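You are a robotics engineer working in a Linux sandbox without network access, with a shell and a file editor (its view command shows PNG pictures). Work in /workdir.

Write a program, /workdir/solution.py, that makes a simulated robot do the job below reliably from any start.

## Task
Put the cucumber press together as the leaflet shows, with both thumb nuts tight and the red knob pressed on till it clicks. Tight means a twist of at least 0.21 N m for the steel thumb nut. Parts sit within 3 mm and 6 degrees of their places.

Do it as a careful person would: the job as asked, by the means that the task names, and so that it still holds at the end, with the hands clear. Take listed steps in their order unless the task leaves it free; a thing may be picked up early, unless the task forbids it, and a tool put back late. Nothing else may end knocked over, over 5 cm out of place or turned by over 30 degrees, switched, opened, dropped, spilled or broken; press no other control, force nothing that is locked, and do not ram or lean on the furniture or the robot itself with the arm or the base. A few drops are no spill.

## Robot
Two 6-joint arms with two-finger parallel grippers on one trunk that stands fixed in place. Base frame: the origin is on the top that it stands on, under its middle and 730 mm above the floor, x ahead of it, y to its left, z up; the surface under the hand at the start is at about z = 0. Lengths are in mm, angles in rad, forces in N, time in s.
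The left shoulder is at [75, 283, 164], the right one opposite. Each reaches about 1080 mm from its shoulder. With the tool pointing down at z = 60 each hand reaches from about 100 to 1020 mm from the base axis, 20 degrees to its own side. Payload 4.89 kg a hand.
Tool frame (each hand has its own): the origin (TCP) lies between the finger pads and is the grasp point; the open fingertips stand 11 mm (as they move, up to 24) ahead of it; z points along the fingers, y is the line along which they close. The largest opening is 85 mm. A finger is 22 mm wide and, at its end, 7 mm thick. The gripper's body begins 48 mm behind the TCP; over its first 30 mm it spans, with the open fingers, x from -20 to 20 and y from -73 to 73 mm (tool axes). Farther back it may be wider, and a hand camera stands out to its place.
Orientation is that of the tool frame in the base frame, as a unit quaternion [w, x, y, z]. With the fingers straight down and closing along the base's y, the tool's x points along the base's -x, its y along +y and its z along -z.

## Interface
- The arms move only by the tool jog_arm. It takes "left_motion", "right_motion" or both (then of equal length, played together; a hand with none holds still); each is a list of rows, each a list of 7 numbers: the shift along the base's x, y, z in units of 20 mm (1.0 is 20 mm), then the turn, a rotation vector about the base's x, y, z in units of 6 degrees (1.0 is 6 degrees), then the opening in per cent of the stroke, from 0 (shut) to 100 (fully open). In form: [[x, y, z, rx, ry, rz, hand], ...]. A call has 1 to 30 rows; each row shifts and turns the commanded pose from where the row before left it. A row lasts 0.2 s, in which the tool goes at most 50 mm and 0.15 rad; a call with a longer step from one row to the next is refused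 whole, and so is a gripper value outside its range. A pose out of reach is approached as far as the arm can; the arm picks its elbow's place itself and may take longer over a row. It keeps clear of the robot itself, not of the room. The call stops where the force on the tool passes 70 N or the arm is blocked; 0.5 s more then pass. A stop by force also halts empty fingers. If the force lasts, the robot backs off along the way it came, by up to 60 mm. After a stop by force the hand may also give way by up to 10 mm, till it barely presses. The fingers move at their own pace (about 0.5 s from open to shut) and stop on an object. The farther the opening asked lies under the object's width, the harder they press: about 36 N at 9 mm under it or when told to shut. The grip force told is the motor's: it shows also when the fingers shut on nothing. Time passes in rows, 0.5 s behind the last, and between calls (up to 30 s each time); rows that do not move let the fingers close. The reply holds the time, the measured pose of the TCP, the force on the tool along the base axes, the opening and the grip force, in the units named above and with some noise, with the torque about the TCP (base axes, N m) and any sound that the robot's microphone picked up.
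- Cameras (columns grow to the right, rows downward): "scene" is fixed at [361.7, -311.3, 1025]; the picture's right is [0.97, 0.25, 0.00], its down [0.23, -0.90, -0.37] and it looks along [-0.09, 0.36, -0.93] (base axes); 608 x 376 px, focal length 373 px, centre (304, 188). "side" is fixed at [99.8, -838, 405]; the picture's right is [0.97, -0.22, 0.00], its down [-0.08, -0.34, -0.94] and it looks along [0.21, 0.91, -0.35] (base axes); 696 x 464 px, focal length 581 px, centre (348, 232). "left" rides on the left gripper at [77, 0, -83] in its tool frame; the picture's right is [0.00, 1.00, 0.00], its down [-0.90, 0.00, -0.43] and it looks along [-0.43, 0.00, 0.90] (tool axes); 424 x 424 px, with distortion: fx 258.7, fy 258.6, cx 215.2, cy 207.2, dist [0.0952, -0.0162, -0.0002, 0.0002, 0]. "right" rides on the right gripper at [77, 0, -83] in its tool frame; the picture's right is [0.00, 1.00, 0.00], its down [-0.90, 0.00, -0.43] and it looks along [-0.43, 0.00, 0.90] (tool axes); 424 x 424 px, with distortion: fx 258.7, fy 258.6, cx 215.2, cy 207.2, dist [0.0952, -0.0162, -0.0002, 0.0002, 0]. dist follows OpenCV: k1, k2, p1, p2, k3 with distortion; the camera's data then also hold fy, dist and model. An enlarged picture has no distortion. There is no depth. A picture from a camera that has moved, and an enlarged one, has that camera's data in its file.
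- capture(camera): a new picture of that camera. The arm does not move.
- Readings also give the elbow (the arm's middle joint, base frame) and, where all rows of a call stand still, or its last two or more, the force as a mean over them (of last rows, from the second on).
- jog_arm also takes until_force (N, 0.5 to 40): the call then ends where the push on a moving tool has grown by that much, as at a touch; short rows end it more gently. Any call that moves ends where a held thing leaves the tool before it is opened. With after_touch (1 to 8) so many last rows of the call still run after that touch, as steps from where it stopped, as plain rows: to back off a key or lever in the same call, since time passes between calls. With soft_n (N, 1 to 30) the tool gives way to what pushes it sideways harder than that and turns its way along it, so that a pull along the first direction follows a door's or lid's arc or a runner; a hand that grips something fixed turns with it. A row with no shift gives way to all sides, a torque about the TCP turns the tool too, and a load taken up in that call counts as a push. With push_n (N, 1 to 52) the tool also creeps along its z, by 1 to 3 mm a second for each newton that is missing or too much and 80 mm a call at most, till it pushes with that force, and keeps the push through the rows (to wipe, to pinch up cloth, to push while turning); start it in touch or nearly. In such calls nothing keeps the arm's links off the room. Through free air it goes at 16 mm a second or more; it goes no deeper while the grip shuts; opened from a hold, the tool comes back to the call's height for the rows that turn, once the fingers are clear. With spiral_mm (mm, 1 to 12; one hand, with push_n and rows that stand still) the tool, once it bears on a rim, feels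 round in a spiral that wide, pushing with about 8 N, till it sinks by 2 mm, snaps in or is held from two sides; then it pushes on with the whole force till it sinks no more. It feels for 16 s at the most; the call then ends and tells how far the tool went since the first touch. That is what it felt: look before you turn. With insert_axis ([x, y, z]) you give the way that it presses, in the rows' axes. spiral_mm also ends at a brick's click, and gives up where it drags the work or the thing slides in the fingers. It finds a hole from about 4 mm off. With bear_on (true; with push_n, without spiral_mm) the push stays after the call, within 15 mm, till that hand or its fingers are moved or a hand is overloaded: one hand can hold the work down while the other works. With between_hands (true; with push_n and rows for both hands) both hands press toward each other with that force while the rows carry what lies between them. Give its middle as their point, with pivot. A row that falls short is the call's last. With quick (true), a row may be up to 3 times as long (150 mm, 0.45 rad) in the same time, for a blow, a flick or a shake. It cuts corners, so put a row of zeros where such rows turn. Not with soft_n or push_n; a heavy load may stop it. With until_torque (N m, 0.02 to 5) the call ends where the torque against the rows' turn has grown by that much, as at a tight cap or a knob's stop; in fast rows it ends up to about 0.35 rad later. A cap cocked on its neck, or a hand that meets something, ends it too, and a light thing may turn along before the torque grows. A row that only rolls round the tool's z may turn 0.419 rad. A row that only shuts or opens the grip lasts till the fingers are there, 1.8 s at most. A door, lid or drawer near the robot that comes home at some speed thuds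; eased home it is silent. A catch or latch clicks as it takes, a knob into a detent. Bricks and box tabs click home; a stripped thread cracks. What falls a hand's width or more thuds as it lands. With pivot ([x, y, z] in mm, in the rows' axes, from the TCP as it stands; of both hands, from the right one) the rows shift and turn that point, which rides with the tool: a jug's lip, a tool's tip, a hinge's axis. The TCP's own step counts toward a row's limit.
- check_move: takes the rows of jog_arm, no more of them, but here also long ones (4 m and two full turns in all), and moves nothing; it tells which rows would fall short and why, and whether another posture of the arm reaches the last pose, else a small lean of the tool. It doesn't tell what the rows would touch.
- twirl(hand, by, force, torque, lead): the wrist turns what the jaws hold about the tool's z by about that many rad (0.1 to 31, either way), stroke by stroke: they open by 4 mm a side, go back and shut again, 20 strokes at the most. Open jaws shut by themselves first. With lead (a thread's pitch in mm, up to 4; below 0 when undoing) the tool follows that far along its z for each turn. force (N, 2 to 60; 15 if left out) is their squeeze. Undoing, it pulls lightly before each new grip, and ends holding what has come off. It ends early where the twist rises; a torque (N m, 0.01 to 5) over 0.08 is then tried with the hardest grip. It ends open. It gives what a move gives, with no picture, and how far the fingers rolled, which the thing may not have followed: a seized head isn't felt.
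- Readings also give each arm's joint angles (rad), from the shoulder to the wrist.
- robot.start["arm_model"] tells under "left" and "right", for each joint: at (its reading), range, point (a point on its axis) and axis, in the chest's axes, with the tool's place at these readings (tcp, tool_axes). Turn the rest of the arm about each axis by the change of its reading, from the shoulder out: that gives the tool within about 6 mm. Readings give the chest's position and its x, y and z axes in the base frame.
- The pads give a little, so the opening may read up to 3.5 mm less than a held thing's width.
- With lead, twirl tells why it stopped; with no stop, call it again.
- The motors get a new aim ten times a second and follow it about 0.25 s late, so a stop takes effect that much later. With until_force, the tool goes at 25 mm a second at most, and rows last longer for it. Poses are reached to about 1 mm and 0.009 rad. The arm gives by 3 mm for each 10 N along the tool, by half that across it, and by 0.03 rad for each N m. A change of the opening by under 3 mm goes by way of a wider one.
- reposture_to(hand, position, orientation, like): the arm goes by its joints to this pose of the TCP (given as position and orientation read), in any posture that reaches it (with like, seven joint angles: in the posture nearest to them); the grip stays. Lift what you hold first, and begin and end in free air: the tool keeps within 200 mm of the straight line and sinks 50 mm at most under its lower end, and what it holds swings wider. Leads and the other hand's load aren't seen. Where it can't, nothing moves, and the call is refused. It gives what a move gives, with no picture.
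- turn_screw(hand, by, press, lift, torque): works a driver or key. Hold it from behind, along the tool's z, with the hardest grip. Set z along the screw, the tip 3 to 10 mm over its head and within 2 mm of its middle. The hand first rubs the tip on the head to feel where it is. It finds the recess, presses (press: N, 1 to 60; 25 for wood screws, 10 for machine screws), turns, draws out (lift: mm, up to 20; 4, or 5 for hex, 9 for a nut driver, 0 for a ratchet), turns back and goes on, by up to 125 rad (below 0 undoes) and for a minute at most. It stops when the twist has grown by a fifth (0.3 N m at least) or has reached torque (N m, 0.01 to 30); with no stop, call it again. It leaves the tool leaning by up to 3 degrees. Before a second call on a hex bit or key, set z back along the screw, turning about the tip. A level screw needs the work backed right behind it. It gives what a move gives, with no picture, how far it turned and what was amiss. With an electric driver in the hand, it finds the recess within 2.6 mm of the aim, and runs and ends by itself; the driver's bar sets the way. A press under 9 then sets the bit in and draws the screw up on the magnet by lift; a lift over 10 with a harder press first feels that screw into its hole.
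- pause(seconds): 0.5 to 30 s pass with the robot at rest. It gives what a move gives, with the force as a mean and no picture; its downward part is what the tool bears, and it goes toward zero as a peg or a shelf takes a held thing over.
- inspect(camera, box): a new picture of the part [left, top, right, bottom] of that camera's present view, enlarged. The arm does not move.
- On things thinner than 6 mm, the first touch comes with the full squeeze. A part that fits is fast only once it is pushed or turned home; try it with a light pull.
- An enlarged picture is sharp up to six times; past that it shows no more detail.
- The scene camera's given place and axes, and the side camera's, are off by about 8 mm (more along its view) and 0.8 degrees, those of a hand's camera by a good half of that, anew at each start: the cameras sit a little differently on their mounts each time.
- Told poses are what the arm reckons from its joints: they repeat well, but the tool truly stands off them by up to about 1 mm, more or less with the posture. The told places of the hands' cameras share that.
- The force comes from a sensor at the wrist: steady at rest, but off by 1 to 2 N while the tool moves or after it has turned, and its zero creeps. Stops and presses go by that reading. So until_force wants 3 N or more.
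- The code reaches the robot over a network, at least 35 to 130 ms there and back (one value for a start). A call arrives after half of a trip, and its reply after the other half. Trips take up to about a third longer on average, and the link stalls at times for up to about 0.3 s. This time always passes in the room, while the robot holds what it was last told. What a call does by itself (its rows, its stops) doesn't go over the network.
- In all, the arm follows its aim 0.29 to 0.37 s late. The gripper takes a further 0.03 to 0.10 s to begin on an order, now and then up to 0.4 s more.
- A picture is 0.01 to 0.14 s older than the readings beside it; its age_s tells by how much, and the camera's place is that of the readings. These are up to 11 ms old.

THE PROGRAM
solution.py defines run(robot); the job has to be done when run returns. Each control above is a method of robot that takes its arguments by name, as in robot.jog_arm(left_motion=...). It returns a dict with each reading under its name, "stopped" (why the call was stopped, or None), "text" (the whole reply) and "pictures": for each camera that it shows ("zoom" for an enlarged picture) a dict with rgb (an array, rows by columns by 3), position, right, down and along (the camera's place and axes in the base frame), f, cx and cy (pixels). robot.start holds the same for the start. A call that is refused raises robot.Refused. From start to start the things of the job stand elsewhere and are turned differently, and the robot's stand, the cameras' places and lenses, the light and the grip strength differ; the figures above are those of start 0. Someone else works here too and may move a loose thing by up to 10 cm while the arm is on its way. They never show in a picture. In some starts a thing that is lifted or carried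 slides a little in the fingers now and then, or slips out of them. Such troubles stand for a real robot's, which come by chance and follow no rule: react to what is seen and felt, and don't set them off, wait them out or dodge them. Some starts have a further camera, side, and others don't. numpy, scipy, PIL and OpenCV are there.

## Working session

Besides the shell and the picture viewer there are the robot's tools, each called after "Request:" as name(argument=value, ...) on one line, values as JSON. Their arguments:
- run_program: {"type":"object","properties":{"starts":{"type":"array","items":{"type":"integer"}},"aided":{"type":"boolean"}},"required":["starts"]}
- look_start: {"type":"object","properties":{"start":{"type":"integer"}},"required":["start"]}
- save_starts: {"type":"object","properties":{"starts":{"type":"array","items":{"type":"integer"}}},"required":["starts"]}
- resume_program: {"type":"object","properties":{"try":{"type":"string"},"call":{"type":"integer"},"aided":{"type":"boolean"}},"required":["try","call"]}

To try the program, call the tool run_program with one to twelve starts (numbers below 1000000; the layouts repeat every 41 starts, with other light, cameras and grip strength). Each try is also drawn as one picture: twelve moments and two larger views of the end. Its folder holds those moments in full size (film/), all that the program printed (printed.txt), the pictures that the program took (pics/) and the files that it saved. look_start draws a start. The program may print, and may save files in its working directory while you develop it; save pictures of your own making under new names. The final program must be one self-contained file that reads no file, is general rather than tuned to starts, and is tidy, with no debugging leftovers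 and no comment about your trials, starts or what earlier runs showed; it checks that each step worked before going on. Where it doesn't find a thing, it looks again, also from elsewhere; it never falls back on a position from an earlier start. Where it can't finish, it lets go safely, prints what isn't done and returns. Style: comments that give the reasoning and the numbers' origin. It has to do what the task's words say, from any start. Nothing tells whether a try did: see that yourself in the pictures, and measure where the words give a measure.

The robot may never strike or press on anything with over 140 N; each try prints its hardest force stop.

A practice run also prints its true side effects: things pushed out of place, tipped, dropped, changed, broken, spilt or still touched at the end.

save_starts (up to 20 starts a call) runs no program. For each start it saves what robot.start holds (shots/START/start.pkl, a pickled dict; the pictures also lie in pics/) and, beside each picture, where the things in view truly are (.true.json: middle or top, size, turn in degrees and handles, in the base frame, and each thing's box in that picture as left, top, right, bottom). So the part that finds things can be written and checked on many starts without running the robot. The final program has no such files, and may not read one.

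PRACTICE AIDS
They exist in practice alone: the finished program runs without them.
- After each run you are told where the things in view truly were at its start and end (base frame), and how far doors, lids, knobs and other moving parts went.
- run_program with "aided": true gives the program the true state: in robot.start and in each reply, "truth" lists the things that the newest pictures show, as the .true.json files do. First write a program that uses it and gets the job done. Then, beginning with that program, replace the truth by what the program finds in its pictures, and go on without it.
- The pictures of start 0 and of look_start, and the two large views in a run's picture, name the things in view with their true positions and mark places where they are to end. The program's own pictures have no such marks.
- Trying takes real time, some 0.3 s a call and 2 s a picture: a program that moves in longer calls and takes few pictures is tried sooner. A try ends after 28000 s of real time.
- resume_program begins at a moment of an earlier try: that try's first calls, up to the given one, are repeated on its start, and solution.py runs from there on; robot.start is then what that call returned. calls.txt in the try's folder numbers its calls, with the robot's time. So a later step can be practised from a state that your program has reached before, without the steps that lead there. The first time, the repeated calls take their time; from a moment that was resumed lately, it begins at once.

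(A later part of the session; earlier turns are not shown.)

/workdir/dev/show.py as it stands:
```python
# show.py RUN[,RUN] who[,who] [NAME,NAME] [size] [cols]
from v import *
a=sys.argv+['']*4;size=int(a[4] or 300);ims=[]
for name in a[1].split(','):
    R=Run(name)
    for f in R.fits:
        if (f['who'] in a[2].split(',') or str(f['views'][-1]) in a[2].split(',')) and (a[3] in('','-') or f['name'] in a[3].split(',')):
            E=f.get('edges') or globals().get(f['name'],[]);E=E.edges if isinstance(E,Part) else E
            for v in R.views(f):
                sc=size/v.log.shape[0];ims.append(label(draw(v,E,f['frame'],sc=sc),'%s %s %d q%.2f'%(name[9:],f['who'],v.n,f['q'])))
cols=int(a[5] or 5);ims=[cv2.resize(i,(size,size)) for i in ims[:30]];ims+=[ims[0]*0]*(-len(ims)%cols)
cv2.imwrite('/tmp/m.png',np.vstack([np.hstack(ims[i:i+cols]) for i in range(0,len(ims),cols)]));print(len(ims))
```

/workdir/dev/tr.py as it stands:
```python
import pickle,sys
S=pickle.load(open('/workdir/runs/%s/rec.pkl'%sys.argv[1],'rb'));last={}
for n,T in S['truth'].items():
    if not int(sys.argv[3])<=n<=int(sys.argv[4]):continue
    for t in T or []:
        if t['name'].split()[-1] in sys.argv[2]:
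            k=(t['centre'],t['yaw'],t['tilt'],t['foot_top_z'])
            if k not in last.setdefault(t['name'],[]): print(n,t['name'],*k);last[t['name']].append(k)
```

View /tmp/m.png

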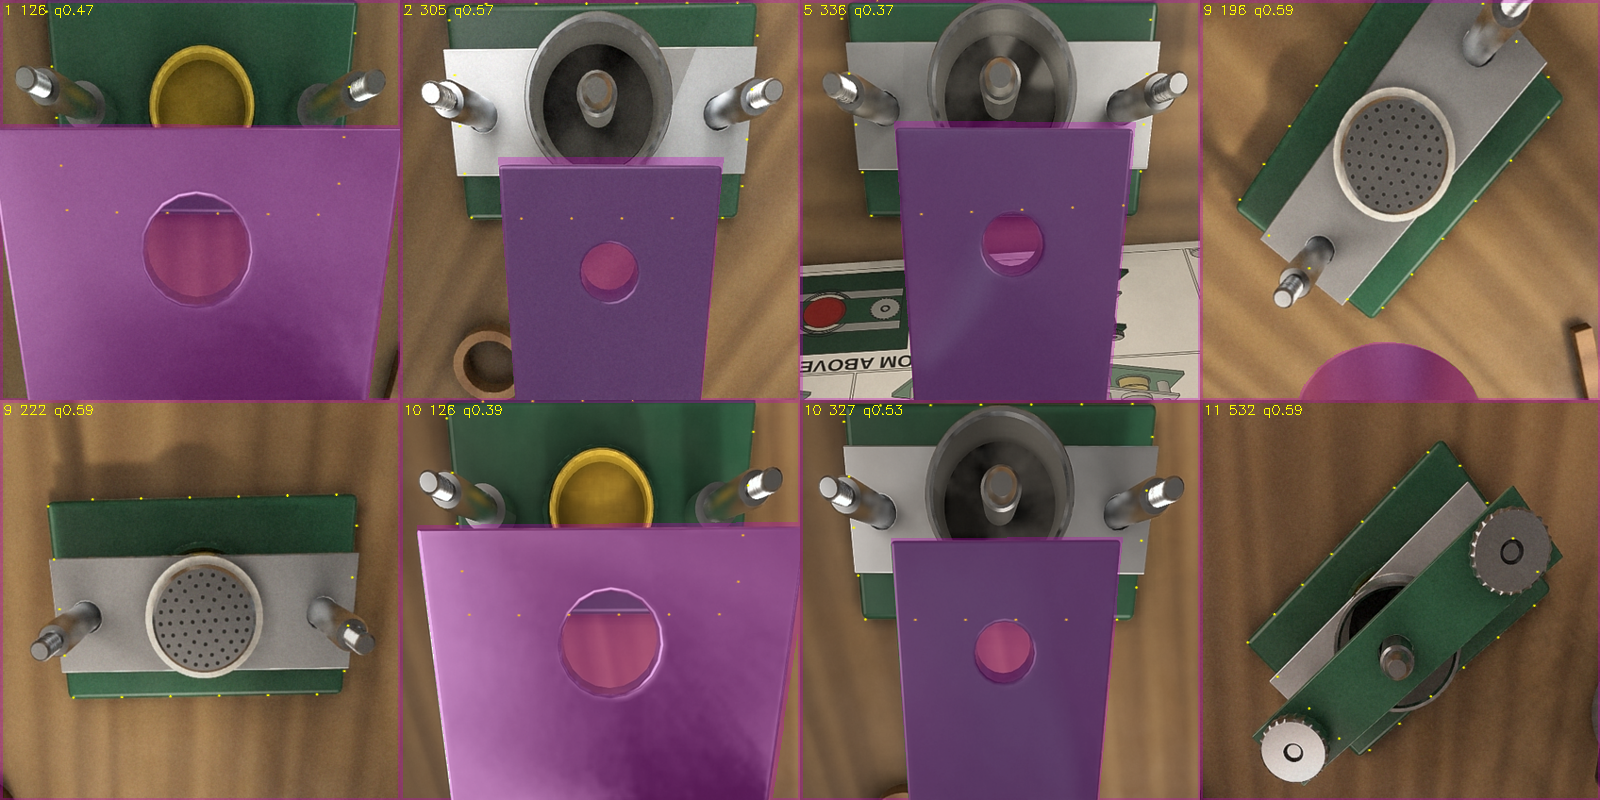

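```bash
cd /workdir; for s in 0 2; do echo "== $s"; grep -B7 -A3 "PRINT Setback: the plunger slipped" runs/020_start$s/log.txt | cut -c1-330 | head -12; done; echo == 0park; grep -B4 "cannot get out" runs/020_start0/log.txt | cut -c1-330 | head -6;  echo == 8park; grep -B4 "cannot get out" runs/020_start8/log.txt | cut -c1-330 | head -6; echo == 4park; grep -B4 "cannot get out" runs/020_start4/log.txt | cut -c1-330 | head -6
```

```text
== 0
   FIT pick PLUNGER [229] q0.54 [ 135.8 -214.9    0. ] d [0.7 0.8 0. ] [0. 0. 0.] ERR [1.8 2.1 0. ] tilt 0/0.0
230 311s jog_a l move<grab<pick n12 [133.3, -216.9, 86.8] F [0.1, 0.4, -0.8] M [-0.06, 0.0, 0.0] w 30.0 0.1 ey230 
231 313s jog_a l move<grab<pick n3 [133.6, -217.1, 81.8] F [-0.8, 0.0, 0.1] M [-0.01, -0.11, -0.01] w 30.0 0.0 ey228 
232 314s jog_a l open_to<grab<pick n1 [133.5, -217.0, 81.8] F [-0.4, 0.0, 0.6] M [-0.01, -0.03, 0.0] w 17.9 0.0 ey229 
233 315s jog_a l open_to<grab<pick n1 [133.6, -217.0, 81.9] F [-0.4, -0.3, 0.8] M [0.03, -0.06, -0.01] w 14.1 35.5 ey229 
   FIT grab PLUNGER [234] q0.87 [ 134.  -217.1    0.7] d [ 0.  -0.1  0.6] [-0. -0.  0.] ERR [-0.1 -0.   0.7] tilt 0/0.2
235 317s jog_a l move<pick n5 [133.4, -216.9, 130.9] F [0.1, -0.6, 0.4] M [0.08, 0.03, -0.01] w 0.0 28.9 ey251 
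PRINT Setback: the plunger slipped out of the hand.
236 318s jog_a l move<recover n4 [133.4, -216.8, 133.5] F [-0.3, -0.5, 0.1] M [0.03, -0.06, 0.0] w 0.0 27.8 ey251 stopped in row 2 (left hand): the held thing left the tool; the commanded pose is now the measured one
237 check l can_follow<way<travel<park<use<survey left hand would fall short: row 8, 9, 10, 11, 12, 13, 14, 15, 16, 17, 18, 19, 20, 21, 22, 23 (row 8: the arm would meet the other arm; short by 27.0 mm and 0.122 rad; another posture of the arm reaches the last pose)
238 check l can_follow<way<travel<park<use<survey left hand would fall short: row 8, 9, 10, 11, 12, 13, 14, 15, 16, 17, 18, 19, 20, 21, 22, 23, 24, 25, 26, 27 (row 8: the arm would meet the other arm; short by 25.0 mm and 0.052 rad; another posture of the arm reaches the last pose)
== 2
216 313s jog_a r move<grab<pick n12 [499.9, -338.0, 86.8] F [0.1, -0.2, 0.4] M [0.05, 0.0, -0.01] w 30.4 0.1 ey429 
217 314s jog_a r move<grab<pick n3 [500.3, -337.9, 81.7] F [-0.1, -0.1, -0.4] M [0.0, -0.02, 0.02] w 30.4 0.1 ey429 
218 316s jog_a r open_to<grab<pick n1 [500.3, -337.9, 81.7] F [0.0, 0.0, -0.2] M [-0.01, 0.0, 0.01] w 18.4 0.0 ey429 
219 317s jog_a r open_to<grab<pick n1 [500.2, -337.9, 81.7] F [-0.3, -0.1, -0.6] M [0.01, 0.01, 0.01] w 14.0 29.5 ey429 
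   FIT grab PLUNGER [220] q0.87 [ 500.2 -337.6   -0.6] d [-0.   0.1 -0.6] [-0. -0. -0.] ERR [ 0.2  1.4 -0.6] tilt 0/0.0
221 319s jog_a r move<pick n5 [500.5, -337.7, 130.3] F [-0.3, 0.0, -2.3] M [0.01, -0.03, -0.03] w 14.0 30.0 ey429 
224 322s jog_a r travel<look_over<find_base<sight_seat n22 [455.7, -179.9, 276.7] F [-0.2, 0.4, -0.5] M [-0.06, 0.0, 0.0] w 0.0 24.3 ey429 heard: thud stopped in row 13 (right hand): the held thing left the tool; the commanded pose is now the measured one
PRINT Setback: the plunger slipped out of the hand.
226 329s jog_a r travel<survey n30 [341.1, -250.5, 410.1] F [-1.1, -3.3, -5.6] M [0.09, -0.05, -0.19] w 85.2 0.1 ey429 
227 331s jog_a r travel<survey n2 [341.2, -250.4, 410.1] F [-1.2, -3.1, -5.6] M [0.06, -0.06, -0.2] w 85.2 0.0 ey429 
231 338s jog_a r travel<survey n30 [300.8, 0.4, 410.0] F [0.2, 0.3, -0.4] M [-0.01, 0.02, 0.0] w 85.2 0.1 ey429 
== 0park
PRINT Setback: the plunger slipped out of the hand.
236 318s jog_a l move<recover n4 [133.4, -216.8, 133.5] F [-0.3, -0.5, 0.1] M [0.03, -0.06, 0.0] w 0.0 27.8 ey251 stopped in row 2 (left hand): the held thing left the tool; the commanded pose is now the measured one
237 check l can_follow<way<travel<park<use<survey left hand would fall short: row 8, 9, 10, 11, 12, 13, 14, 15, 16, 17, 18, 19, 20, 21, 22, 23 (row 8: the arm would meet the other arm; short by 27.0 mm and 0.122 rad; another posture of the arm reaches the last pose)
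238 check l can_follow<way<travel<park<use<survey left hand would fall short: row 8, 9, 10, 11, 12, 13, 14, 15, 16, 17, 18, 19, 20, 21, 22, 23, 24, 25, 26, 27 (row 8: the arm would meet the other arm; short by 25.0 mm and 0.052 rad; another posture of the arm reaches the last pose)
PRINT Setback: the left arm cannot get out of the way.
239 320s jog_a l move<recover n4 [133.2, -216.6, 224.2] F [-1.2, -0.2, -0.2] M [0.03, -0.17, -0.01] w 0.0 28.6 ey280 
== 8park
   SEARCH thumb nut [434] [array([ 105., -372.,    0.])] 0.2s
   FIT locate NUT [435] q0.33 [ 104.7 -373.4   -0. ] d [-0. -0.  0.] [0. 0. 0.] ERR [-375.3   34.6    0. ] tilt 0/0.0
436 check l can_follow<way<travel<park<use<examine left hand would fall short: row 5, 6, 7, 8, 9, 10, 11, 12, 13, 14, 15, 16, 17, 18, 19, 20, 21, 22, 23, 24, 25, 26, 27, 28 (row 5: the arm would meet the other arm; short by 6.0 mm and 0.035 rad; another posture of the arm reaches the last pose)
437 check l can_follow<way<travel<park<use<examine left hand would fall short: row 3, 4, 5, 6, 7, 8, 9, 10, 11, 12, 13, 14, 15 (row 3: the arm would meet the other arm; short by 25.0 mm and 0.122 rad; another posture of the arm reaches the last pose)
PRINT Setback: the left arm cannot get out of the way.
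438 check l can_follow<way<travel<park<use<survey left hand would fall short: row 5, 6, 7, 8, 9, 10, 11, 12, 13, 14, 15, 16, 17, 18, 19, 20, 21, 22, 23, 24, 25, 26, 27, 28 (row 5: the arm would meet the other arm; short by 6.0 mm and 0.035 rad; another posture of the arm reaches the last pose)
== 4park
   FIT calibrate CUP [44] q1.00 [120.7 116.7   2.1] d [-0.   0.1  2.1] [0. 0. 0.] ERR [-4.3 -2.3  2.1] tilt 0/0.0
   MOUNT [-0.14  1.11 -0.84] [ 0.56 -0.64  0.16] miss [0.31 0.34 0.23 0.22 0.09 0.12 0.36 0.44]
45 check r can_follow<way<travel<park<use<calibrate right hand would fall short: row 2, 3, 4, 5, 6, 7, 8, 9, 10, 11, 12, 13, 14, 15, 16, 17 (row 2: the arm would meet the other arm; short by 28.0 mm and 0.105 rad; another posture of the arm reaches the last pose)
46 check r can_follow<way<travel<park<use<calibrate right hand would fall short: row 2, 3, 4, 5, 6, 7, 8, 9, 10, 11, 12, 16, 17, 18, 19, 20, 21 (row 2: the arm would meet the other arm; short by 31.0 mm and 0.105 rad; another posture of the arm reaches the last pose)
PRINT Not done: the right arm cannot get out of the way
```

```bash
cd /workdir; dev/L 020_start1 127 260 230 | grep -v "travel<\|SEARCH" | head -50
```

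```text
 FIT gauge SHELF [130] q1.00 [ 220.3 -159.7 39.1] d [-0.1 0.1 -0.3] [-0. -0. -0.1] ERR [ 0.2 -0.7 0.1] tilt 0/0.4
131 190s r move<set_down<recover n2 [219.9,-159.9,42.5] F [-1.5,-0.3,3.1] M [0.03,-0.28,0.2] w 56.2 31.3 
132 191s r move<set_down<recover n4 [220.2,-159.7,27.0] F [0.2,0.5,-0.9] M [-0.05,0.02,0.0] w 56.2 31.8 
133 193s r move<set_down<recover n13 [220.0,-159.6,20.4] F [-0.4,-0.3,0.1] M [0.02,-0.07,0.0] w 56.2 32.0 7 TOUCH
134 194s r open_to<let_go<set_down<recover n1 [220.0,-159.6,20.3] F [-0.4,-0.3,-0.5] M [0.04,-0.06,0.01] w 68.0 0.0 
135 196s r move<let_go<set_down<recover n2 [220.0,-160.1,43.3] F [0.0,-0.9,-0.8] M [0.13,0.0,-0.02] w 68.0 0.1 
136 198s r move<recover n8 [219.6,-159.6,225.3] F [-0.2,-0.9,-1.0] M [0.12,-0.03,-0.01] w 68.0 0.0 
 FIT locate BASE [151] q0.93 [284.5 -21.6 0. ] d [-0. 0. 0.] [ 0. 0. -0.] ERR [ 0.5 -0.6 0.5] tilt 0/0.0
 FIT seated SHELF [154,157] q0.36 [284.3 -21.3 51.2] d [ 0.3 -0.3 -0.8] [-0.2 0.4 -0.4] ERR [ 64.2 137.7 51.2] tilt 0/0.4
 FIT locate SHELF [160] q1.00 [ 220.2 -159.9 0. ] d [-0. -0. 0.] [0. 0. 0.] ERR [ 0.2 -0.9 0. ] tilt 0/0.0
 FIT pick SHELF [165] q1.00 [ 220.4 -159.6 0. ] d [0. 0. 0.] [0. 0. 0.] ERR [ 0.4 -0.6 0. ] tilt 0/0.0
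166 245s r move<grab<pick n6 [220.3,-159.9,25.8] F [0.5,0.3,0.7] M [-0.04,0.07,0.0] w 72.0 0.0 
167 246s r move<grab<pick n3 [220.4,-159.6,20.8] F [-0.8,0.5,-0.2] M [-0.09,-0.11,-0.01] w 72.0 0.1 
168 247s r open_to<grab<pick n1 [220.4,-159.6,20.8] F [-0.6,0.2,-0.3] M [-0.03,-0.08,0.0] w 60.1 0.0 
169 249s r open_to<grab<pick n1 [220.3,-159.6,20.9] F [-0.6,0.0,-0.5] M [0.02,-0.11,-0.01] w 56.2 32.1 
 FIT grab SHELF [170] q1.00 [ 220.5 -159.7 -0.1] d [ 0.4 -0.2 -0.2] [ 0. 0. -0.] ERR [-0.5 0.3 -0.1] tilt 0/0.1
171 250s r move<pick n3 [220.0,-159.8,46.1] F [-0.8,0.0,-1.9] M [-0.01,-0.1,-0.03] w 56.2 31.3 
PRINT Setback: the shelf slipped out of the hand.
 FIT locate BASE [189] q0.75 [284.4 -21.6 -0. ] d [-0.1 0.1 0. ] [ 0. 0. -0.] ERR [ 0.4 -0.6 0.5] tilt 0/0.0
 FIT seated SHELF [192,195] q0.34 [284.3 -20.9 50.8] d [ 0.2 -0.7 -1.2] [-0.2 -0.1 0. ] ERR [61.3 90. 42.8] tilt 6/0.2
 FIT locate SHELF [198] q0.73 [ 222.9 -111.9 12. ] d [-0.5 -0. 0. ] [0. 0. 0.] ERR [-0.1 -0.9 4. ] tilt 6/0.0
 FIT pick SHELF [203] q0.54 [ 223.1 -111.3 12. ] d [ 0.2 -0. 0. ] [0. 0. 0.1] ERR [ 0.1 -0.3 4. ] tilt 6/0.0
204 301s r move<grab<pick n5 [222.3,-111.9,29.5] F [-0.1,0.0,0.0] M [0.01,-0.02,0.01] w 72.4 0.1 
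205 303s r move<grab<pick n3 [222.7,-111.0,25.4] F [0.7,0.3,0.0] M [-0.04,0.08,0.0] w 72.4 0.1 
206 304s r open_to<grab<pick n1 [222.5,-111.0,24.3] F [0.3,0.1,0.2] M [-0.01,0.03,0.0] w 60.5 0.1 
207 305s r open_to<grab<pick n1 [222.6,-111.1,24.4] F [0.9,0.2,0.2] M [-0.01,0.09,-0.01] w 56.2 31.8 
 FIT grab SHELF [208] q0.94 [ 222.7 -110.9 7.7] d [ 0.6 0.1 -4.4] [ 0.1 -4.2 -0. ] ERR [-0.4 -0.1 -0.3] tilt 6/4.3
209 307s r move<pick n3 [222.2,-111.0,49.4] F [0.1,0.1,-1.5] M [-0.02,0.03,-0.02] w 56.2 32.2 
PRINT Setback: the shelf slipped out of the hand.
Traceback (most recent call last):
 File "solution.py",line 1033,in fit_part
 if not self.place(arm,x):
 ~~~~~~~~~~^^^^^^^^
 File "solution.py",line 883,in place
 seat = self.sight_seat(arm,x,yaw_of(self.base) + turn) @ upright((0,0,0),turn)
 ~~~~~~~~~~~~~~~^^^^^^^^^^^^^^^^^^^^^^^^^^^^^^^^^^
 File "solution.py",line 851,in sight_seat
 self.find_base(arm,x,20 * part.bar,yaw,height)
 ~~~~~~~~~~~~~~^^^^^^^^^^^^^^^^^^^^^^^^^^^^^^^^^^^^
 File "solution.py",line 666,in find_base
 self.look_over(arm,apply(self.base,(x,0,0)) + ahead * heading(yaw),yaw,height)
 ~~~~~~~~~~~~~~^^^^^^^^^^^^^^^^^^^^^^^^^^^^^^^^^^^^^^^^^^^^^^^^^^^^^^^^^^^^^^^^^^^^^^
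 File "solution.py",line 643,in look_over
 if cost < 100 and arm.travel(tool,max(height,CRUISE)):
 ~~~~~~~~~~^^^^^^^^^^^^^^^^^^^^^^^^^^^
 File "solution.py",line 555,in travel
 if not self.follow(frames + [goal]):
 ~~~~~~~~~~~^^^^^^^^^^^^^^^^^
 File "solution.py",line 504,in follow
 raise Setback(f'the {name} slipped out of the hand')
```

```bash
cd /workdir; ls runs/020_start1 runs/020_start1/film; dev/L 020_start1 171 175 330; dev/L 020_start1 209 214 330 | head -3; python3 dev/tr.py 020_start2 plunger 200 300; python3 dev/tr.py 020_start0 plunger 200 300; python3 dev/tr.py 020_start1 shelf 100 300; grep -h "gauge" runs/020_start[012]/log.txt | cut -c1-150
```

```text
runs/020_start1:
calls.txt
film
film.png
log.txt
pics
printed.txt
rec.pkl
solution.py

runs/020_start1/film:
00_0s.png
01_24s.png
02_46s.png
03_66s.png
04_88s.png
05_110s.png
06_131s.png
07_155s.png
08_187s.png
09_224s.png
10_267s.png
11_309s.png
171 250s r move<pick n3 [220.0,-159.8,46.1] F [-0.8,0.0,-1.9] M [-0.01,-0.1,-0.03] w 56.2 31.3 
174 254s r travel<look_over<find_base<sight_seat n21 [235.1,-114.9,295.5] F [-0.6,-0.3,-0.9] M [0.04,-0.07,-0.02] w 0.0 25.5 heard: thud 13 the held thing left the tool; the commanded pose is now the measured one
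PRINT Setback: the shelf slipped out of the hand.
209 307s r move<pick n3 [222.2,-111.0,49.4] F [0.1,0.1,-1.5] M [-0.02,0.03,-0.02] w 56.2 32.2 
212 309s r travel<look_over<find_base<sight_seat n19 [222.4,-111.4,208.4] F [0.2,0.2,0.2] M [-0.04,0.02,-0.01] w 0.0 25.8 8 the held thing left the tool; the commanded pose is now the measured one
PRINT Setback: the shelf slipped out of the hand.
200 press plunger [500.0, -339.0, 47.0] -177.0 0 [0.0, 94.0]
228 press plunger [486.0, -281.0, 47.0] 173.0 0 [0.0, 94.0]
269 press plunger [400.0, 24.0, 238.0] -166.0 0 [190.0, 285.0]
273 press plunger [372.0, -48.0, 193.0] -166.0 0 [146.0, 240.0]
277 press plunger [372.0, -47.0, 121.0] -166.0 0 [74.0, 168.0]
202 press plunger [134.0, -217.0, 47.0] 87.0 0 [0.0, 94.0]
104 press shelf [196.0, 169.0, 15.0] -12.0 0 [12.0, 18.0]
121 press shelf [196.0, 168.0, 15.0] -12.0 0 [12.0, 18.0]
126 press shelf [294.0, 76.0, 284.0] -96.0 0 [281.0, 287.0]
130 press shelf [220.0, -159.0, 42.0] -135.0 0 [39.0, 46.0]
139 press shelf [220.0, -159.0, 3.0] -135.0 0 [0.0, 6.0]
170 press shelf [221.0, -160.0, 3.0] -135.0 0 [0.0, 6.0]
177 press shelf [223.0, -111.0, 11.0] -130.0 6 [0.0, 22.0]
   FIT gauge CUP [95] q0.97 [201.7 -74.9  40.7] d [0. 0. 1.] [-0.  0.  0.] ERR [-0.3 -0.9  0.7] tilt 0/0.1
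   FIT gauge CUP [99] q1.00 [202.9 -75.1  12.9] d [0.  0.  0.7] [-0.  0.  0.] ERR [-0.1 -0.1 -0.1] tilt 0/0.1
   FIT gauge SHELF [131] q0.98 [202.9 -74.9 174.7] d [ 0.3  0.2 -0.5] [-0.  -0.1 -0.1] ERR [ 0.9  0.1 -0.3] tilt 0/0.0
   FIT gauge SHELF [136] q0.51 [203.7 -74.8  55.6] d [0.6 0.1 0.7] [ 0.  -2.4  0. ] ERR [0.6 0.2 0.6] tilt 0/2.3
   FIT gauge SHELF [138] q0.50 [203.7 -74.6  59.8] d [-0.3 -0.  -1. ] [0.  0.7 0.1] ERR [ 0.6  0.4 -0.2] tilt 0/1.6
   FIT gauge SHELF [142] q0.47 [203.2 -74.8  54.5] d [-0.   0.1 -0.3] [-0.   1.7 -0. ] ERR [ 0.3  0.2 -0.5] tilt 2/1.7
   FIT gauge STRAINER [172] q0.91 [202.3 -74.5  80. ] d [0.  0.  0.1] [ 0. -0. -0.] ERR [ 0.3  0.5 -0. ] tilt 0/0.1
   FIT gauge STRAINER [176] q0.77 [202.8 -74.5  44.6] d [0.  0.  0.3] [ 0. -0. -0.] ERR [ 0.8 -0.5  0.6] tilt 0/0.0
   FIT gauge BARREL [206] q0.93 [202.8 -75.2  96.9] d [ 0.   0.  -0.6] [ 0.  0. -0.] ERR [-0.2 -0.2  0.9] tilt 0/0.2
   FIT gauge BARREL [210] q0.96 [202.6 -74.1  69. ] d [0.  0.  0.2] [ 0.  0. -0.] ERR [-0.5 -0.2  1. ] tilt 0/0.2
   FIT gauge CUP [95] q1.00 [284.9 -21.3  40.3] d [ 0.  -0.  -0.2] [ 0.  0. -0.] ERR [-0.1 -0.3  0.3] tilt 0/0.3
   FIT gauge CUP [99] q0.96 [284.1 -21.4  13.1] d [ 0.  -0.  -0.3] [ 0.  0. -0.] ERR [ 0.1 -0.4  0.1] tilt 0/0.3
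   FIT gauge SHELF [130] q1.00 [ 220.3 -159.7   39.1] d [-0.1  0.1 -0.3] [-0.  -0.  -0.1] ERR [ 0.2 -0.7  0.1] tilt 0/0.4
   FIT gauge SHELF [118] q1.00 [371.4 -46.4 173.7] d [-0.   0.1  0.3] [0.  0.1 0.1] ERR [-0.6  0.5 -0.3] tilt 0/0.5
   FIT gauge SHELF [121] q0.96 [371.1 -46.8 127.4] d [-0.3  0.1  0. ] [-0.   0.1  0. ] ERR [-0.9  0.2 -0.6] tilt 0/0.2
   FIT gauge SHELF [123] q0.92 [371.2 -46.9 132.2] d [ 0.1 -0.2  0.3] [ 0. -0.  0.] ERR [0.2 1.1 0.2] tilt 0/0.2
   FIT gauge SHELF [127] q0.66 [371.4 -46.7  54.1] d [ 0.2  0.1 -2.4] [-0.  -2.3  0.2] ERR [0.3 1.2 2.1] tilt 0/2.4
   FIT gauge STRAINER [157] q0.84 [370.6 -46.6  80.6] d [ 0.  -0.1  0.2] [0. 0. 0.] ERR [-0.5  0.4  0.6] tilt 0/0.1
   FIT gauge STRAINER [161] q0.80 [371.4 -47.5  45.6] d [ 0.   0.  -0.1] [-0. -0. -0.] ERR [-0.7  0.6  0.6] tilt 0/0.1
   FIT gauge BARREL [191] q0.97 [371.8 -47.   95.5] d [-0.   0.1 -0.1] [0. 0. 0.] ERR [-0.3  1.2 -0.5] tilt 0/0.4
   FIT gauge BARREL [195] q0.98 [371.6 -46.3  67.8] d [-0.   0.1 -0.1] [-0.  0.  0.] ERR [-0.3  0.7 -0.2] tilt 0/0.2
   FIT gauge PLUNGER [273] q0.83 [372.  -46.7 146. ] d [-0.   0.  -4.5] [ 0. -0.  0.] ERR [-0.1  1.2 -0. ] tilt 0/0.2
   FIT gauge PLUNGER [277] q0.72 [371.5 -46.1  74.3] d [-0. -0.  0.] [-0. -0.  0.] ERR [-0.4  0.9  0.3] tilt 0/0.0
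```

```bash
cd /workdir; grep -H "FIT seated" runs/019_start*/log.txt runs/020_start*/log.txt | sed 's/runs.//; s/.log.txt: *FIT seated//; s/  */ /g' | sort -k2,2 -k5,5 | awk '{o=$1" "$2" "$3$4" "$5; sub(/.* d /,""); print o, $0}' | cut -c1-130; echo; grep -H "FIT sight_seat" runs/020_start*/log.txt | sed 's/runs.020_start//; s/.log.txt: *FIT sight_seat//; s/  */ /g; s/, /,/' | sort -k2,2 -k4,4 | awk '{o=$1" "$2" "$3" "$4; sub(/.* d /,""); sub(/tilt.*/,""); print o, $0}' | cut -c1-130
```

```text
020_start9 BARREL [245,248] q0.10 [-0.2 0.1 -0.8] [ 0. -0. 0.] ERR [-130.7 230.8 67.2] tilt 0/0.0
020_start10 BARREL [267,270] q0.94 [-0. -0.7 0.7] [-0.1 -0.3 -0. ] ERR [0.5 0.6 0.7] tilt 0/0.3
020_start2 BARREL [200,203] q0.94 [2. 1.4 0.1] [ 0.5 -0.6 -0. ] ERR [-0.7 1. 0.1] tilt 0/0.8
020_start8 BARREL [244,247] q0.95 [0.1 0.8 0.4] [ 0.2 -1. -0. ] ERR [ 0.4 -0.9 0.4] tilt 0/1.0
019_start7 BARREL [210,213] q0.96 [0.2 0.3 0.6] [ 0.3 0.3 -0. ] ERR [-0.3 -0.4 0.6] tilt 0/0.4
019_start35 BARREL [239,242] q0.97 [1.1 1.1 0.4] [-0.1 0.3 -0. ] ERR [-0.4 0.2 0.4] tilt 0/0.3
020_start0 BARREL [215,218] q0.97 [-1. -1.1 0.4] [0.1 0.1 0. ] ERR [-0.1 -0.1 0.4] tilt 0/0.1
020_start11 BARREL [209,212] q0.97 [ 0.7 1.2 -0.1] [ 0.2 -0.2 0. ] ERR [-0.5 0.2 -0.1] tilt 0/0.2
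020_start5 BARREL [276,279] q0.97 [ 0.9 -0.2 0.4] [-0.7 -0.4 0. ] ERR [-0.7 -0.8 0.4] tilt 0/0.8
020_start6 BARREL [211,214] q0.99 [ 1.5 -0.4 -0.3] [-0.6 -0.8 0. ] ERR [-0.4 0.5 -0.3] tilt 0/1.0
020_start5 CUP [170,173] q0.56 [-0.7 -0. -2.6] [ 0.1 0.1 -0. ] ERR [ 357.1 -113.9 9.4] tilt 0/0.1
020_start2 CUP [90,93] q0.66 [-0.2 -0.2 -3.5] [ 0.1 0. -0. ] ERR [ 83. -161.1 8.5] tilt 0/0.1
020_start9 CUP [104,107] q0.95 [-0.1 0.1 -0.1] [-0.1 0.1 0. ] ERR [-0.4 0.2 -0.1] tilt 0/0.2
019_start7 CUP [104,107] q0.97 [-0. 0. -0.3] [ 0.2 -0.1 0. ] ERR [-0. -0.2 -0.3] tilt 0/0.3
020_start8 CUP [135,138] q0.98 [0.2 0.2 0. ] [-0. -0.1 0. ] ERR [ 0.8 -0.4 0. ] tilt 0/0.1
019_start35 CUP [129,132] q0.99 [0.1 0.7 0.1] [ 0.2 0.1 -0. ] ERR [-0.3 0.6 0.1] tilt 0/0.2
020_start10 CUP [104,107] q0.99 [-0. -0.1 0.8] [-0.2 0. -0. ] ERR [-0.2 -0.2 0.8] tilt 0/0.2
020_start0 CUP [104,107] q1.00 [-0.7 0.1 0.1] [0.1 0. 0. ] ERR [-0. -0.3 0.1] tilt 0/0.1
020_start1 CUP [104,107] q1.00 [0. 0.2 0.4] [-0.1 -0.1 0. ] ERR [-0. -0.7 0.4] tilt 0/0.1
020_start11 CUP [104,107] q1.00 [ 0.2 0.5 -0.2] [ 0.3 0.2 -0. ] ERR [-0.8 -0.3 -0.2] tilt 0/0.3
020_start6 CUP [105,108] q1.00 [-0.2 0.7 -0.2] [ 0.1 -0. 0. ] ERR [-1.1 0.5 -0.2] tilt 0/0.1
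019_start7 KNOB [550,553] q0.78 [0.2 0.7 3.2] [-0.1 -0. 0. ] ERR [-0.6 -0.1 2.2] tilt 0/0.1
019_start35 KNOB [725,728] q0.81 [1.1 0.6 3.1] [0.1 0. 0. ] ERR [-0.5 0.2 2.1] tilt 0/0.1
020_start6 KNOB [539,542] q0.98 [1.6 0.7 0.3] [ 0.2 -0.1 0. ] ERR [-0.7 0.5 -0.7] tilt 0/0.2
020_start5 KNOB [610,613] q1.00 [-1.2 0.9 0.2] [-0.1 -0. 0. ] ERR [-0.5 -0.3 -0.8] tilt 0/0.1
020_start6 NUT [435,438] q0.87 [-4. 0.1 -1.4] [-0.2 -0.8 0. ] ERR [-0.8 0.5 -0.4] tilt 0/0.8
019_start35 NUT [620,623] q0.90 [-0.6 0.9 -1.1] [ 0.7 -0.8 0. ] ERR [ 0.3 0.9 -0.1] tilt 0/1.1
020_start11 NUT [448,451] q0.90 [ 0. 0.2 -0.1] [-0.5 0.7 -0. ] ERR [-0.8 -0.1 0.9] tilt 0/0.9
020_start5 NUT [398,401] q0.90 [ 0.4 0.1 -1. ] [-0.3 -0.5 -0. ] ERR [-0. 0. -0.] tilt 0/0.6
020_start6 NUT [324,327] q0.90 [ 0.7 0.9 -0.8] [-0.4 -0.5 0. ] ERR [-0.3 0.7 0.2] tilt 0/0.6
019_start35 NUT [509,512] q0.91 [ 0.3 0.4 -1.1] [ 0.6 -0.9 -0. ] ERR [-0. -0.1 -0.1] tilt 0/1.1
020_start11 NUT [315,318] q0.91 [ 1.7 -0.7 -0.9] [ 0.5 -0.5 0. ] ERR [-0.6 -0.5 0.1] tilt 0/0.7
020_start5 NUT [506,509] q0.92 [ 1.1 0.5 -0.5] [-0.5 -0.6 0. ] ERR [-0.2 -0.8 0.5] tilt 0/0.7
020_start8 NUT [348,351] q0.94 [-1.5 0.1 -0.7] [ 0.6 -0.7 0. ] ERR [-0.1 -0.3 0.3] tilt 0/0.9
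019_start7 NUT [422,425] q0.95 [-1. -0.6 -0.4] [-0.6 -0.6 -0. ] ERR [ 0.4 -0. 0.6] tilt 0/0.9
019_start7 NUT [313,316] q0.97 [-0.2 -0.4 -1. ] [-0.7 -0.8 0. ] ERR [0.3 0.1 0. ] tilt 0/1.1
019_start35 PIN [400,403] q0.41 [ 1.1 0.6 -0.3] [0. 0. 0.] ERR [ -9.5 -166.5 73.7] tilt 0/0.0
020_start2 PIN [243,246] q0.41 [0.1 0.2 2. ] [ 0. 0. -0.] ERR [-114.7 234.1 76. ] tilt 0/0.0
019_start7 PIN [244,247] q0.72 [0. 0.9 2.1] [0. 0. 0.] ERR [-1. -1.4 2.1] tilt 0/0.0
020_start6 PIN [251,254] q0.79 [2.5 1. 0.5] [0. 0. 0.] ERR [-0.6 1.1 0.5] tilt 0/0.0
020_start10 PIN [305,308] q0.81 [-0.6 -0.6 0.7] [0. 0. 0.] ERR [-0.4 0.4 0.7] tilt 0/0.0
020_start5 PIN [313,316] q0.82 [-1.8 0.8 0.8] [ 0. 0. -0.] ERR [-1.2 -1.3 0.8] tilt 0/0.0
020_start11 PIN [243,246] q0.84 [2.7 1.3 0.5] [ 0. 0. -0.] ERR [-0.7 -0.5 0.5] tilt 0/0.0
020_start2 PIN [282,285] q0.85 [1.6 1.1 0.5] [0. 0. 0.] ERR [-0.5 0.9 0.5] tilt 0/0.0
020_start8 PIN [278,281] q0.88 [-0.2 1. 0.9] [ 0. 0. -0.] ERR [ 0.4 -0.7 0.9] tilt 0/0.0
019_start35 PIN [434,437] q0.97 [ 1.4 -0.3 0.4] [0. 0. 0.] ERR [ 0. -0.3 0.4] tilt 0/0.0
020_start10 SHELF [154,157] q0.31 [-0.4 -0.3 -0.8] [-0.3 -0.5 -0.1] ERR [ 9.6 -156.4 51.2] tilt 0/0.6
020_start1 SHELF [192,195] q0.34 [ 0.2 -0.7 -1.2] [-0.2 -0.1 0. ] ERR [61.3 90. 42.8] tilt 6/0.2
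020_start1 SHELF [154,157] q0.36 [ 0.3 -0.3 -0.8] [-0.2 0.4 -0.4] ERR [ 64.2 137.7 51.2] tilt 0/0.4
019_start35 SHELF [166,169] q0.79 [ 1.5 0.5 -2.1] [-0.2 0.6 -0. ] ERR [ 0.2 -0.5 -2.1] tilt 0/0.6
020_start11 SHELF [141,144] q0.80 [ 0.4 -0.2 -0.5] [-0.1 0.2 0.2] ERR [-0.2 -0.5 -0.5] tilt 0/0.2
020_start2 SHELF [132,135] q0.80 [ 0.7 -0.2 -0.5] [ 0.3 0.1 -0.4] ERR [ 0.1 1.1 -0.5] tilt 0/0.3
019_start7 SHELF [142,145] q0.81 [-0.3 -0.1 -0.5] [-0.1 -0. -0.2] ERR [-0.2 -0.2 -0.5] tilt 0/0.1
020_start0 SHELF [147,150] q0.81 [-0.7 -0.2 0.2] [-0. -0.2 -0.6] ERR [0.7 0. 0.2] tilt 0/0.2
020_start6 SHELF [143,146] q0.82 [ 1.2 -0. -0.1] [-0.1 0.3 -0.5] ERR [-0.4 -0.2 -0.1] tilt 0/0.3
020_start8 SHELF [172,175] q0.82 [-1.4 0.1 -0.3] [ 0.1 -0.1 0.1] ERR [ 1.3 -0.4 -0.3] tilt 0/0.2
020_start5 SHELF [208,211] q0.83 [ 1.1 0.1 -0.2] [-0.1 0. 0.5] ERR [-0.5 0.2 -0.2] tilt 0/0.2
020_start9 SHELF [141,144] q0.84 [ 0.4 0.3 -0.5] [ 0.1 -0. -0.3] ERR [-0. 0.8 -0.5] tilt 0/0.1
020_start10 SHELF [190,193] q0.86 [ 0.4 -0.4 -0.6] [ 0. 0.2 -0.5] ERR [ 0.5 0. -0.6] tilt 0/0.2
020_start6 STRAINER [177,180] q0.77 [2. 0.2 0.2] [-0.1 -0.1 -0. ] ERR [-0.9 0.2 0.2] tilt 0/0.2
020_start5 STRAINER [242,245] q0.81 [0.3 0.6 0.4] [0.3 0.2 0. ] ERR [-0.3 -0.1 0.4] tilt 0/0.4
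020_start2 STRAINER [166,169] q0.83 [2.1 0.5 0.3] [ 0.1 0.2 -0. ] ERR [-0.4 1.2 0.3] tilt 0/0.2
020_start9 STRAINER [175,178] q0.86 [0.1 1.5 0.6] [-0.1 0.1 -0. ] ERR [-0.3 0.2 0.6] tilt 0/0.2
020_start0 STRAINER [181,184] q0.87 [-0.8 -0.5 0.5] [ 0.2 -0.4 0. ] ERR [ 0.6 -0.6 0.5] tilt 0/0.4
020_start8 STRAINER [208,211] q0.89 [-1.3 0.5 -0. ] [-0.3 0.3 0. ] ERR [ 0.1 -0.4 -0. ] tilt 0/0.4
020_start10 STRAINER [224,227] q0.90 [0.6 0.7 0.7] [ 0.4 -0.4 -0. ] ERR [-0.5 -0.6 0.7] tilt 0/0.6
020_start11 STRAINER [175,178] q0.92 [1. 0.5 0.1] [-0.3 0.3 -0. ] ERR [-0.9 -0.4 0.1] tilt 0/0.5
019_start35 STRAINER [205,208] q0.93 [0.8 0.5 0.2] [-0.3 0.2 -0. ] ERR [-0.7 0.4 0.2] tilt 0/0.4
019_start7 STRAINER [176,179] q0.93 [0.7 0.6 0.5] [0.4 0.4 0. ] ERR [-0.4 0.5 0.5] tilt 0/0.5
020_start10 YOKE [362,365] q0.45 [ 0.5 -0.5 -0.8] [0.1 0.8 0.2] ERR [-150.8 224.6 128.2] tilt 0/0.8
020_start5 YOKE [364,367] q0.52 [-2.1 1.1 0.4] [-0. 0.8 -0. ] ERR [221.1 108.6 129.4] tilt 0/0.8
020_start6 YOKE [290,293] q0.77 [ 1.4 0.2 -1.5] [-0.1 -0.3 -0.3] ERR [-0. 0.5 -1.5] tilt 0/0.3
020_start8 YOKE [314,317] q0.80 [-0.8 0.1 -0.6] [-0.1 0.6 0.1] ERR [ 1.6 -0.1 -0.6] tilt 0/0.6
019_start35 YOKE [470,473] q0.81 [-0.1 0.3 0.2] [-0.2 1.1 0. ] ERR [-0.3 -0.7 0.2] tilt 0/1.2
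020_start11 YOKE [281,284] q0.83 [ 0.3 0.4 -1.3] [ 0. -0.3 -0.1] ERR [ 0.1 0.6 -1.3] tilt 0/0.3
019_start7 YOKE [279,282] q0.86 [ 1. -0. -1.] [ 0.4 -0.1 -0.1] ERR [-0.1 -0. -1. ] tilt 0/0.4

6 BARREL [239] q0.44 [ 2.4 -0.4 -0. ] [0. 0. 0.] ERR [-0.2 -0. -0. ] 
2 BARREL [270] q0.90 [1.3 0.9 0. ] [0. 0. 0.] ERR [-0.6 0.7 0. ] 
8 BARREL [266] q0.93 [-0.3 0.9 0. ] [ 0. 0. -0.] ERR [ 0.3 -0.9 0. ] 
10 BARREL [293] q0.96 [-0.9 -0.3 0. ] [0. 0. 0.] ERR [-0.2 -0. 0. ] 
11 BARREL [231] q0.98 [2.3 1. 0. ] [ 0. 0. -0.] ERR [-0.7 0. 0. ] 
5 BARREL [301] q0.98 [ 0. -0.1 0.1] [ 0. 0. -0.] ERR [-1.1 -1.5 0.1] 
5 PIN [598] q0.74 [-0.8 0.8 0. ] [0. 0. 0.] ERR [-0.3 0. 0. ] 
6 PIN [527] q0.79 [1.1 1.2 0.1] [0. 0. 0.] ERR [-0.3 0. 0.1] 
9 SHELF [163] q0.90 [ 0.6 0.8 -0. ] [0. 0. 0.] ERR [ 0.2 0.6 -0. ] 
8 SHELF [196] q0.93 [-0.7 -0.2 -0. ] [0. 0. 0.] ERR [ 0.8 0. -0. ] 
10 SHELF [212] q0.94 [ 0. -0.2 -0. ] [ 0. 0. -0.] ERR [ 0.2 -0. -0. ] 
11 SHELF [163] q0.98 [ 1.4 -0.2 -0.1] [ 0. 0. -0.] ERR [-0.1 -0.7 -0.1] 
0 SHELF [169] q0.99 [-0.9 -0.5 -0. ] [0. 0. 0.] ERR [ 0.6 0.3 -0. ] 
2 SHELF [154] q1.00 [ 1.6 0.7 -0. ] [ 0. 0. -0.] ERR [-0. 1. -0.] 
5 SHELF [230] q1.00 [ 0.6 0.7 -0. ] [ 0. 0. -0.] ERR [-0.5 0.1 -0. ] 
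6 SHELF [165] q1.00 [ 1.4 -0.1 -0. ] [ 0. 0. -0.] ERR [-0.6 -0.4 -0. ] 
2 STRAINER [188] q0.76 [ 1.7 0.4 -0. ] [ 0. 0. -0.] ERR [-0.4 1.3 -0. ] 
6 STRAINER [199] q0.80 [ 0.8 0.4 -0. ] [ 0. 0. -0.] ERR [-0.9 0.2 -0. ] 
5 STRAINER [264] q0.82 [0.4 0.4 0. ] [0. 0. 0.] ERR [ 0. -0.1 0. ] 
0 STRAINER [203] q0.85 [-0.7 -0.5 0. ] [ 0. 0. -0.] ERR [ 0.5 -0.7 0. ] 
10 STRAINER [255] q0.90 [0.6 0. 0. ] [0. 0. 0.] ERR [0.7 0.1 0. ] 
11 STRAINER [197] q0.92 [0.7 0.3 0. ] [0. 0. 0.] ERR [-1. -0.3 0. ] 
8 STRAINER [232] q0.97 [-1. 0.9 0. ] [ 0. 0. -0.] ERR [ 0.8 -0.9 0. ] 
11 STUDS [303] q0.87 [1.8 0.4 0. ] [0. 0. 0.] ERR [-1. 1. 0.5] 
5 STUDS [386] q0.88 [ 0.5 -0. -0. ] [0. 0. 0.] ERR [0.3 0. 0.5] 
11 STUDS [418] q0.90 [0.1 0.3 0. ] [ 0. 0. -0.] ERR [-1.8 -0. 0.5] 
11 STUDS [127,128] q0.91 [ 0.3 -0.4 -0.1] [ 0. 0. -0.] ERR [-0.1 0.3 0.4] 
5 STUDS [494] q0.91 [ 0.8 -0. -0. ] [ 0. 0. -0.] ERR [-0.1 -0.9 0.5] 
6 STUDS [423] q0.91 [-3.6 0. -0. ] [ 0. 0. -0.] ERR [-0.5 1. 0.5] 
6 STUDS [312] q0.92 [ 0.4 -0.1 0. ] [ 0. 0. -0.] ERR [-0.4 -0.6 0.5] 
8 STUDS [301,302] q0.92 [-0.8 0.3 0. ] [0. 0. 0.2] ERR [ 0.5 -0.9 0.5] 
8 STUDS [336] q0.92 [-0.5 0.4 0. ] [ 0. 0. -0.] ERR [ 0.8 -1.1 0.5] 
5 STUDS [194,195] q0.93 [ 1. -0.2 -0. ] [0. 0. 0.5] ERR [-0.1 0.1 0.5] 
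11 STUDS [268,269] q0.94 [ 0.3 -0.4 -0.1] [ 0. 0. -0.1] ERR [-0.4 0.1 0.4] 
6 STUDS [277,278] q0.95 [ 1.2 -0.3 0.1] [ 0. 0. -0.1] ERR [-0.5 0.4 0.6] 
8 STUDS [158,159] q0.96 [-0.9 0.2 0.1] [0. 0. 0.3] ERR [ 0.7 -1.1 0.6] 
1 STUDS [91,92] q0.97 [-0.3 -0.6 0. ] [0. 0. 0.] ERR [0.4 0.1 0.5] 
10 STUDS [176,177] q0.97 [ 0.4 -0.1 0. ] [ 0. 0. -0.5] ERR [-0.5 -0.3 0.5] 
11 STUDS [91,92] q0.97 [ 0.2 -0.1 0. ] [ 0. 0. -0.] ERR [-0.4 0.3 0.5] 
9 STUDS [127,128] q0.97 [ 0.3 -0.1 0. ] [ 0. 0. -0.1] ERR [-1.1 0.4 0.5] 
2 STUDS [114,115] q0.98 [-0.1 -0.4 -0. ] [ 0. 0. -0.2] ERR [-0.5 1.5 0.5] 
8 STUDS [98,99] q0.98 [-0.2 0.8 -0. ] [0. 0. 0.] ERR [ 0.3 -1. 0.5] 
0 STUDS [127,128] q0.99 [-0.2 -0.7 0. ] [ 0. 0. -0.2] ERR [0.4 0.7 0.5] 
6 STUDS [129,130] q0.99 [ 0.7 -0.2 0. ] [ 0. 0. -0.2] ERR [-0.2 0.3 0.5] 
0 STUDS [91,92] q1.00 [ 0. -0.2 -0. ] [0. 0. 0.] ERR [0.4 0.2 0.5] 
10 STUDS [91,92] q1.00 [-0.5 -0.1 0. ] [0. 0. 0.] ERR [-0.7 -0.3 0.5] 
6 STUDS [92,93] q1.00 [ 0.4 -0.2 0. ] [0. 0. 0.] ERR [-0.2 0.2 0.5] 
9 STUDS [91,92] q1.00 [ 0.4 -0. 0. ] [ 0. 0. -0.] ERR [-0.9 -0. 0.5] 
```

```bash
cd /workdir; for s in 11 5 6 8; do grep -h "FIT tighten" runs/020_start$s/log.txt | sed 's/.*NUT //; s/  */ /g; s/\[ /[/g' | awk '{printf "%s%s z%s; ", $1,$2,$5}'; echo; echo; done; cd dev; python3 show.py 020_start11 tighten - 200 8
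```

```text
[326]q1.00 z146.6]; [332]q1.00 z145.7]; [338]q0.99 z144.6]; [344]q0.99 z143.4]; [350]q0.98 z142.5]; [356]q0.98 z142.1]; [362]q1.00 z140.8]; [368]q0.98 z140.1]; [374]q1.00 z138.7]; [380]q1.00 z140.8]; [461]q0.78 z145.6]; [467]q0.83 z144.5]; [473]q0.78 z143.6]; [479]q0.77 z142.5]; [485]q0.75 z141.6]; [491]q0.80 z140.9]; [497]q0.69 z140.; [503]q0.69 z138.5]; [509]q0.63 z137.6]; [515]q0.29 z137.8]; 

[409]q0.96 z146.1]; [415]q0.97 z145.1]; [421]q0.97 z144.; [427]q0.98 z143.4]; [433]q0.95 z142.4]; [439]q0.98 z141.7]; [445]q0.99 z140.8]; [451]q0.97 z139.6]; [457]q0.99 z139.; [463]q0.95 z139.2]; [517]q0.79 z145.9]; [523]q0.79 z145.2]; [529]q0.75 z144.; [535]q0.81 z143.1]; [541]q0.78 z142.3]; [547]q0.89 z141.6]; [553]q0.76 z140.5]; [559]q0.77 z139.7]; [565]q0.80 z138.7]; [571]q0.76 z138.6]; 

[335]q0.71 z146.1]; [341]q0.69 z144.7]; [347]q0.76 z143.9]; [353]q0.72 z142.8]; [359]q0.72 z142.1]; [365]q0.71 z141.1]; [371]q0.75 z140.2]; [377]q0.72 z139.4]; [383]q0.66 z138.3]; [389]q0.61 z139.9]; [446]q0.70 z145.7]; [452]q0.72 z145.2]; [458]q0.67 z144.; [464]q0.70 z143.1]; [470]q0.69 z142.3]; [476]q0.74 z141.2]; [482]q0.74 z140.5]; [488]q0.73 z139.4]; [494]q0.69 z138.3]; [500]q0.91 z138.8]; 

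[359]q0.96 z145.9]; [365]q1.00 z144.7]; [371]q0.92 z143.8]; [377]q0.88 z142.8]; [383]q0.97 z142.3]; [389]q0.84 z140.6]; [395]q0.81 z139.7]; [401]q0.82 z139.; [407]q0.81 z138.3]; [413]q0.98 z139.; 

24
```

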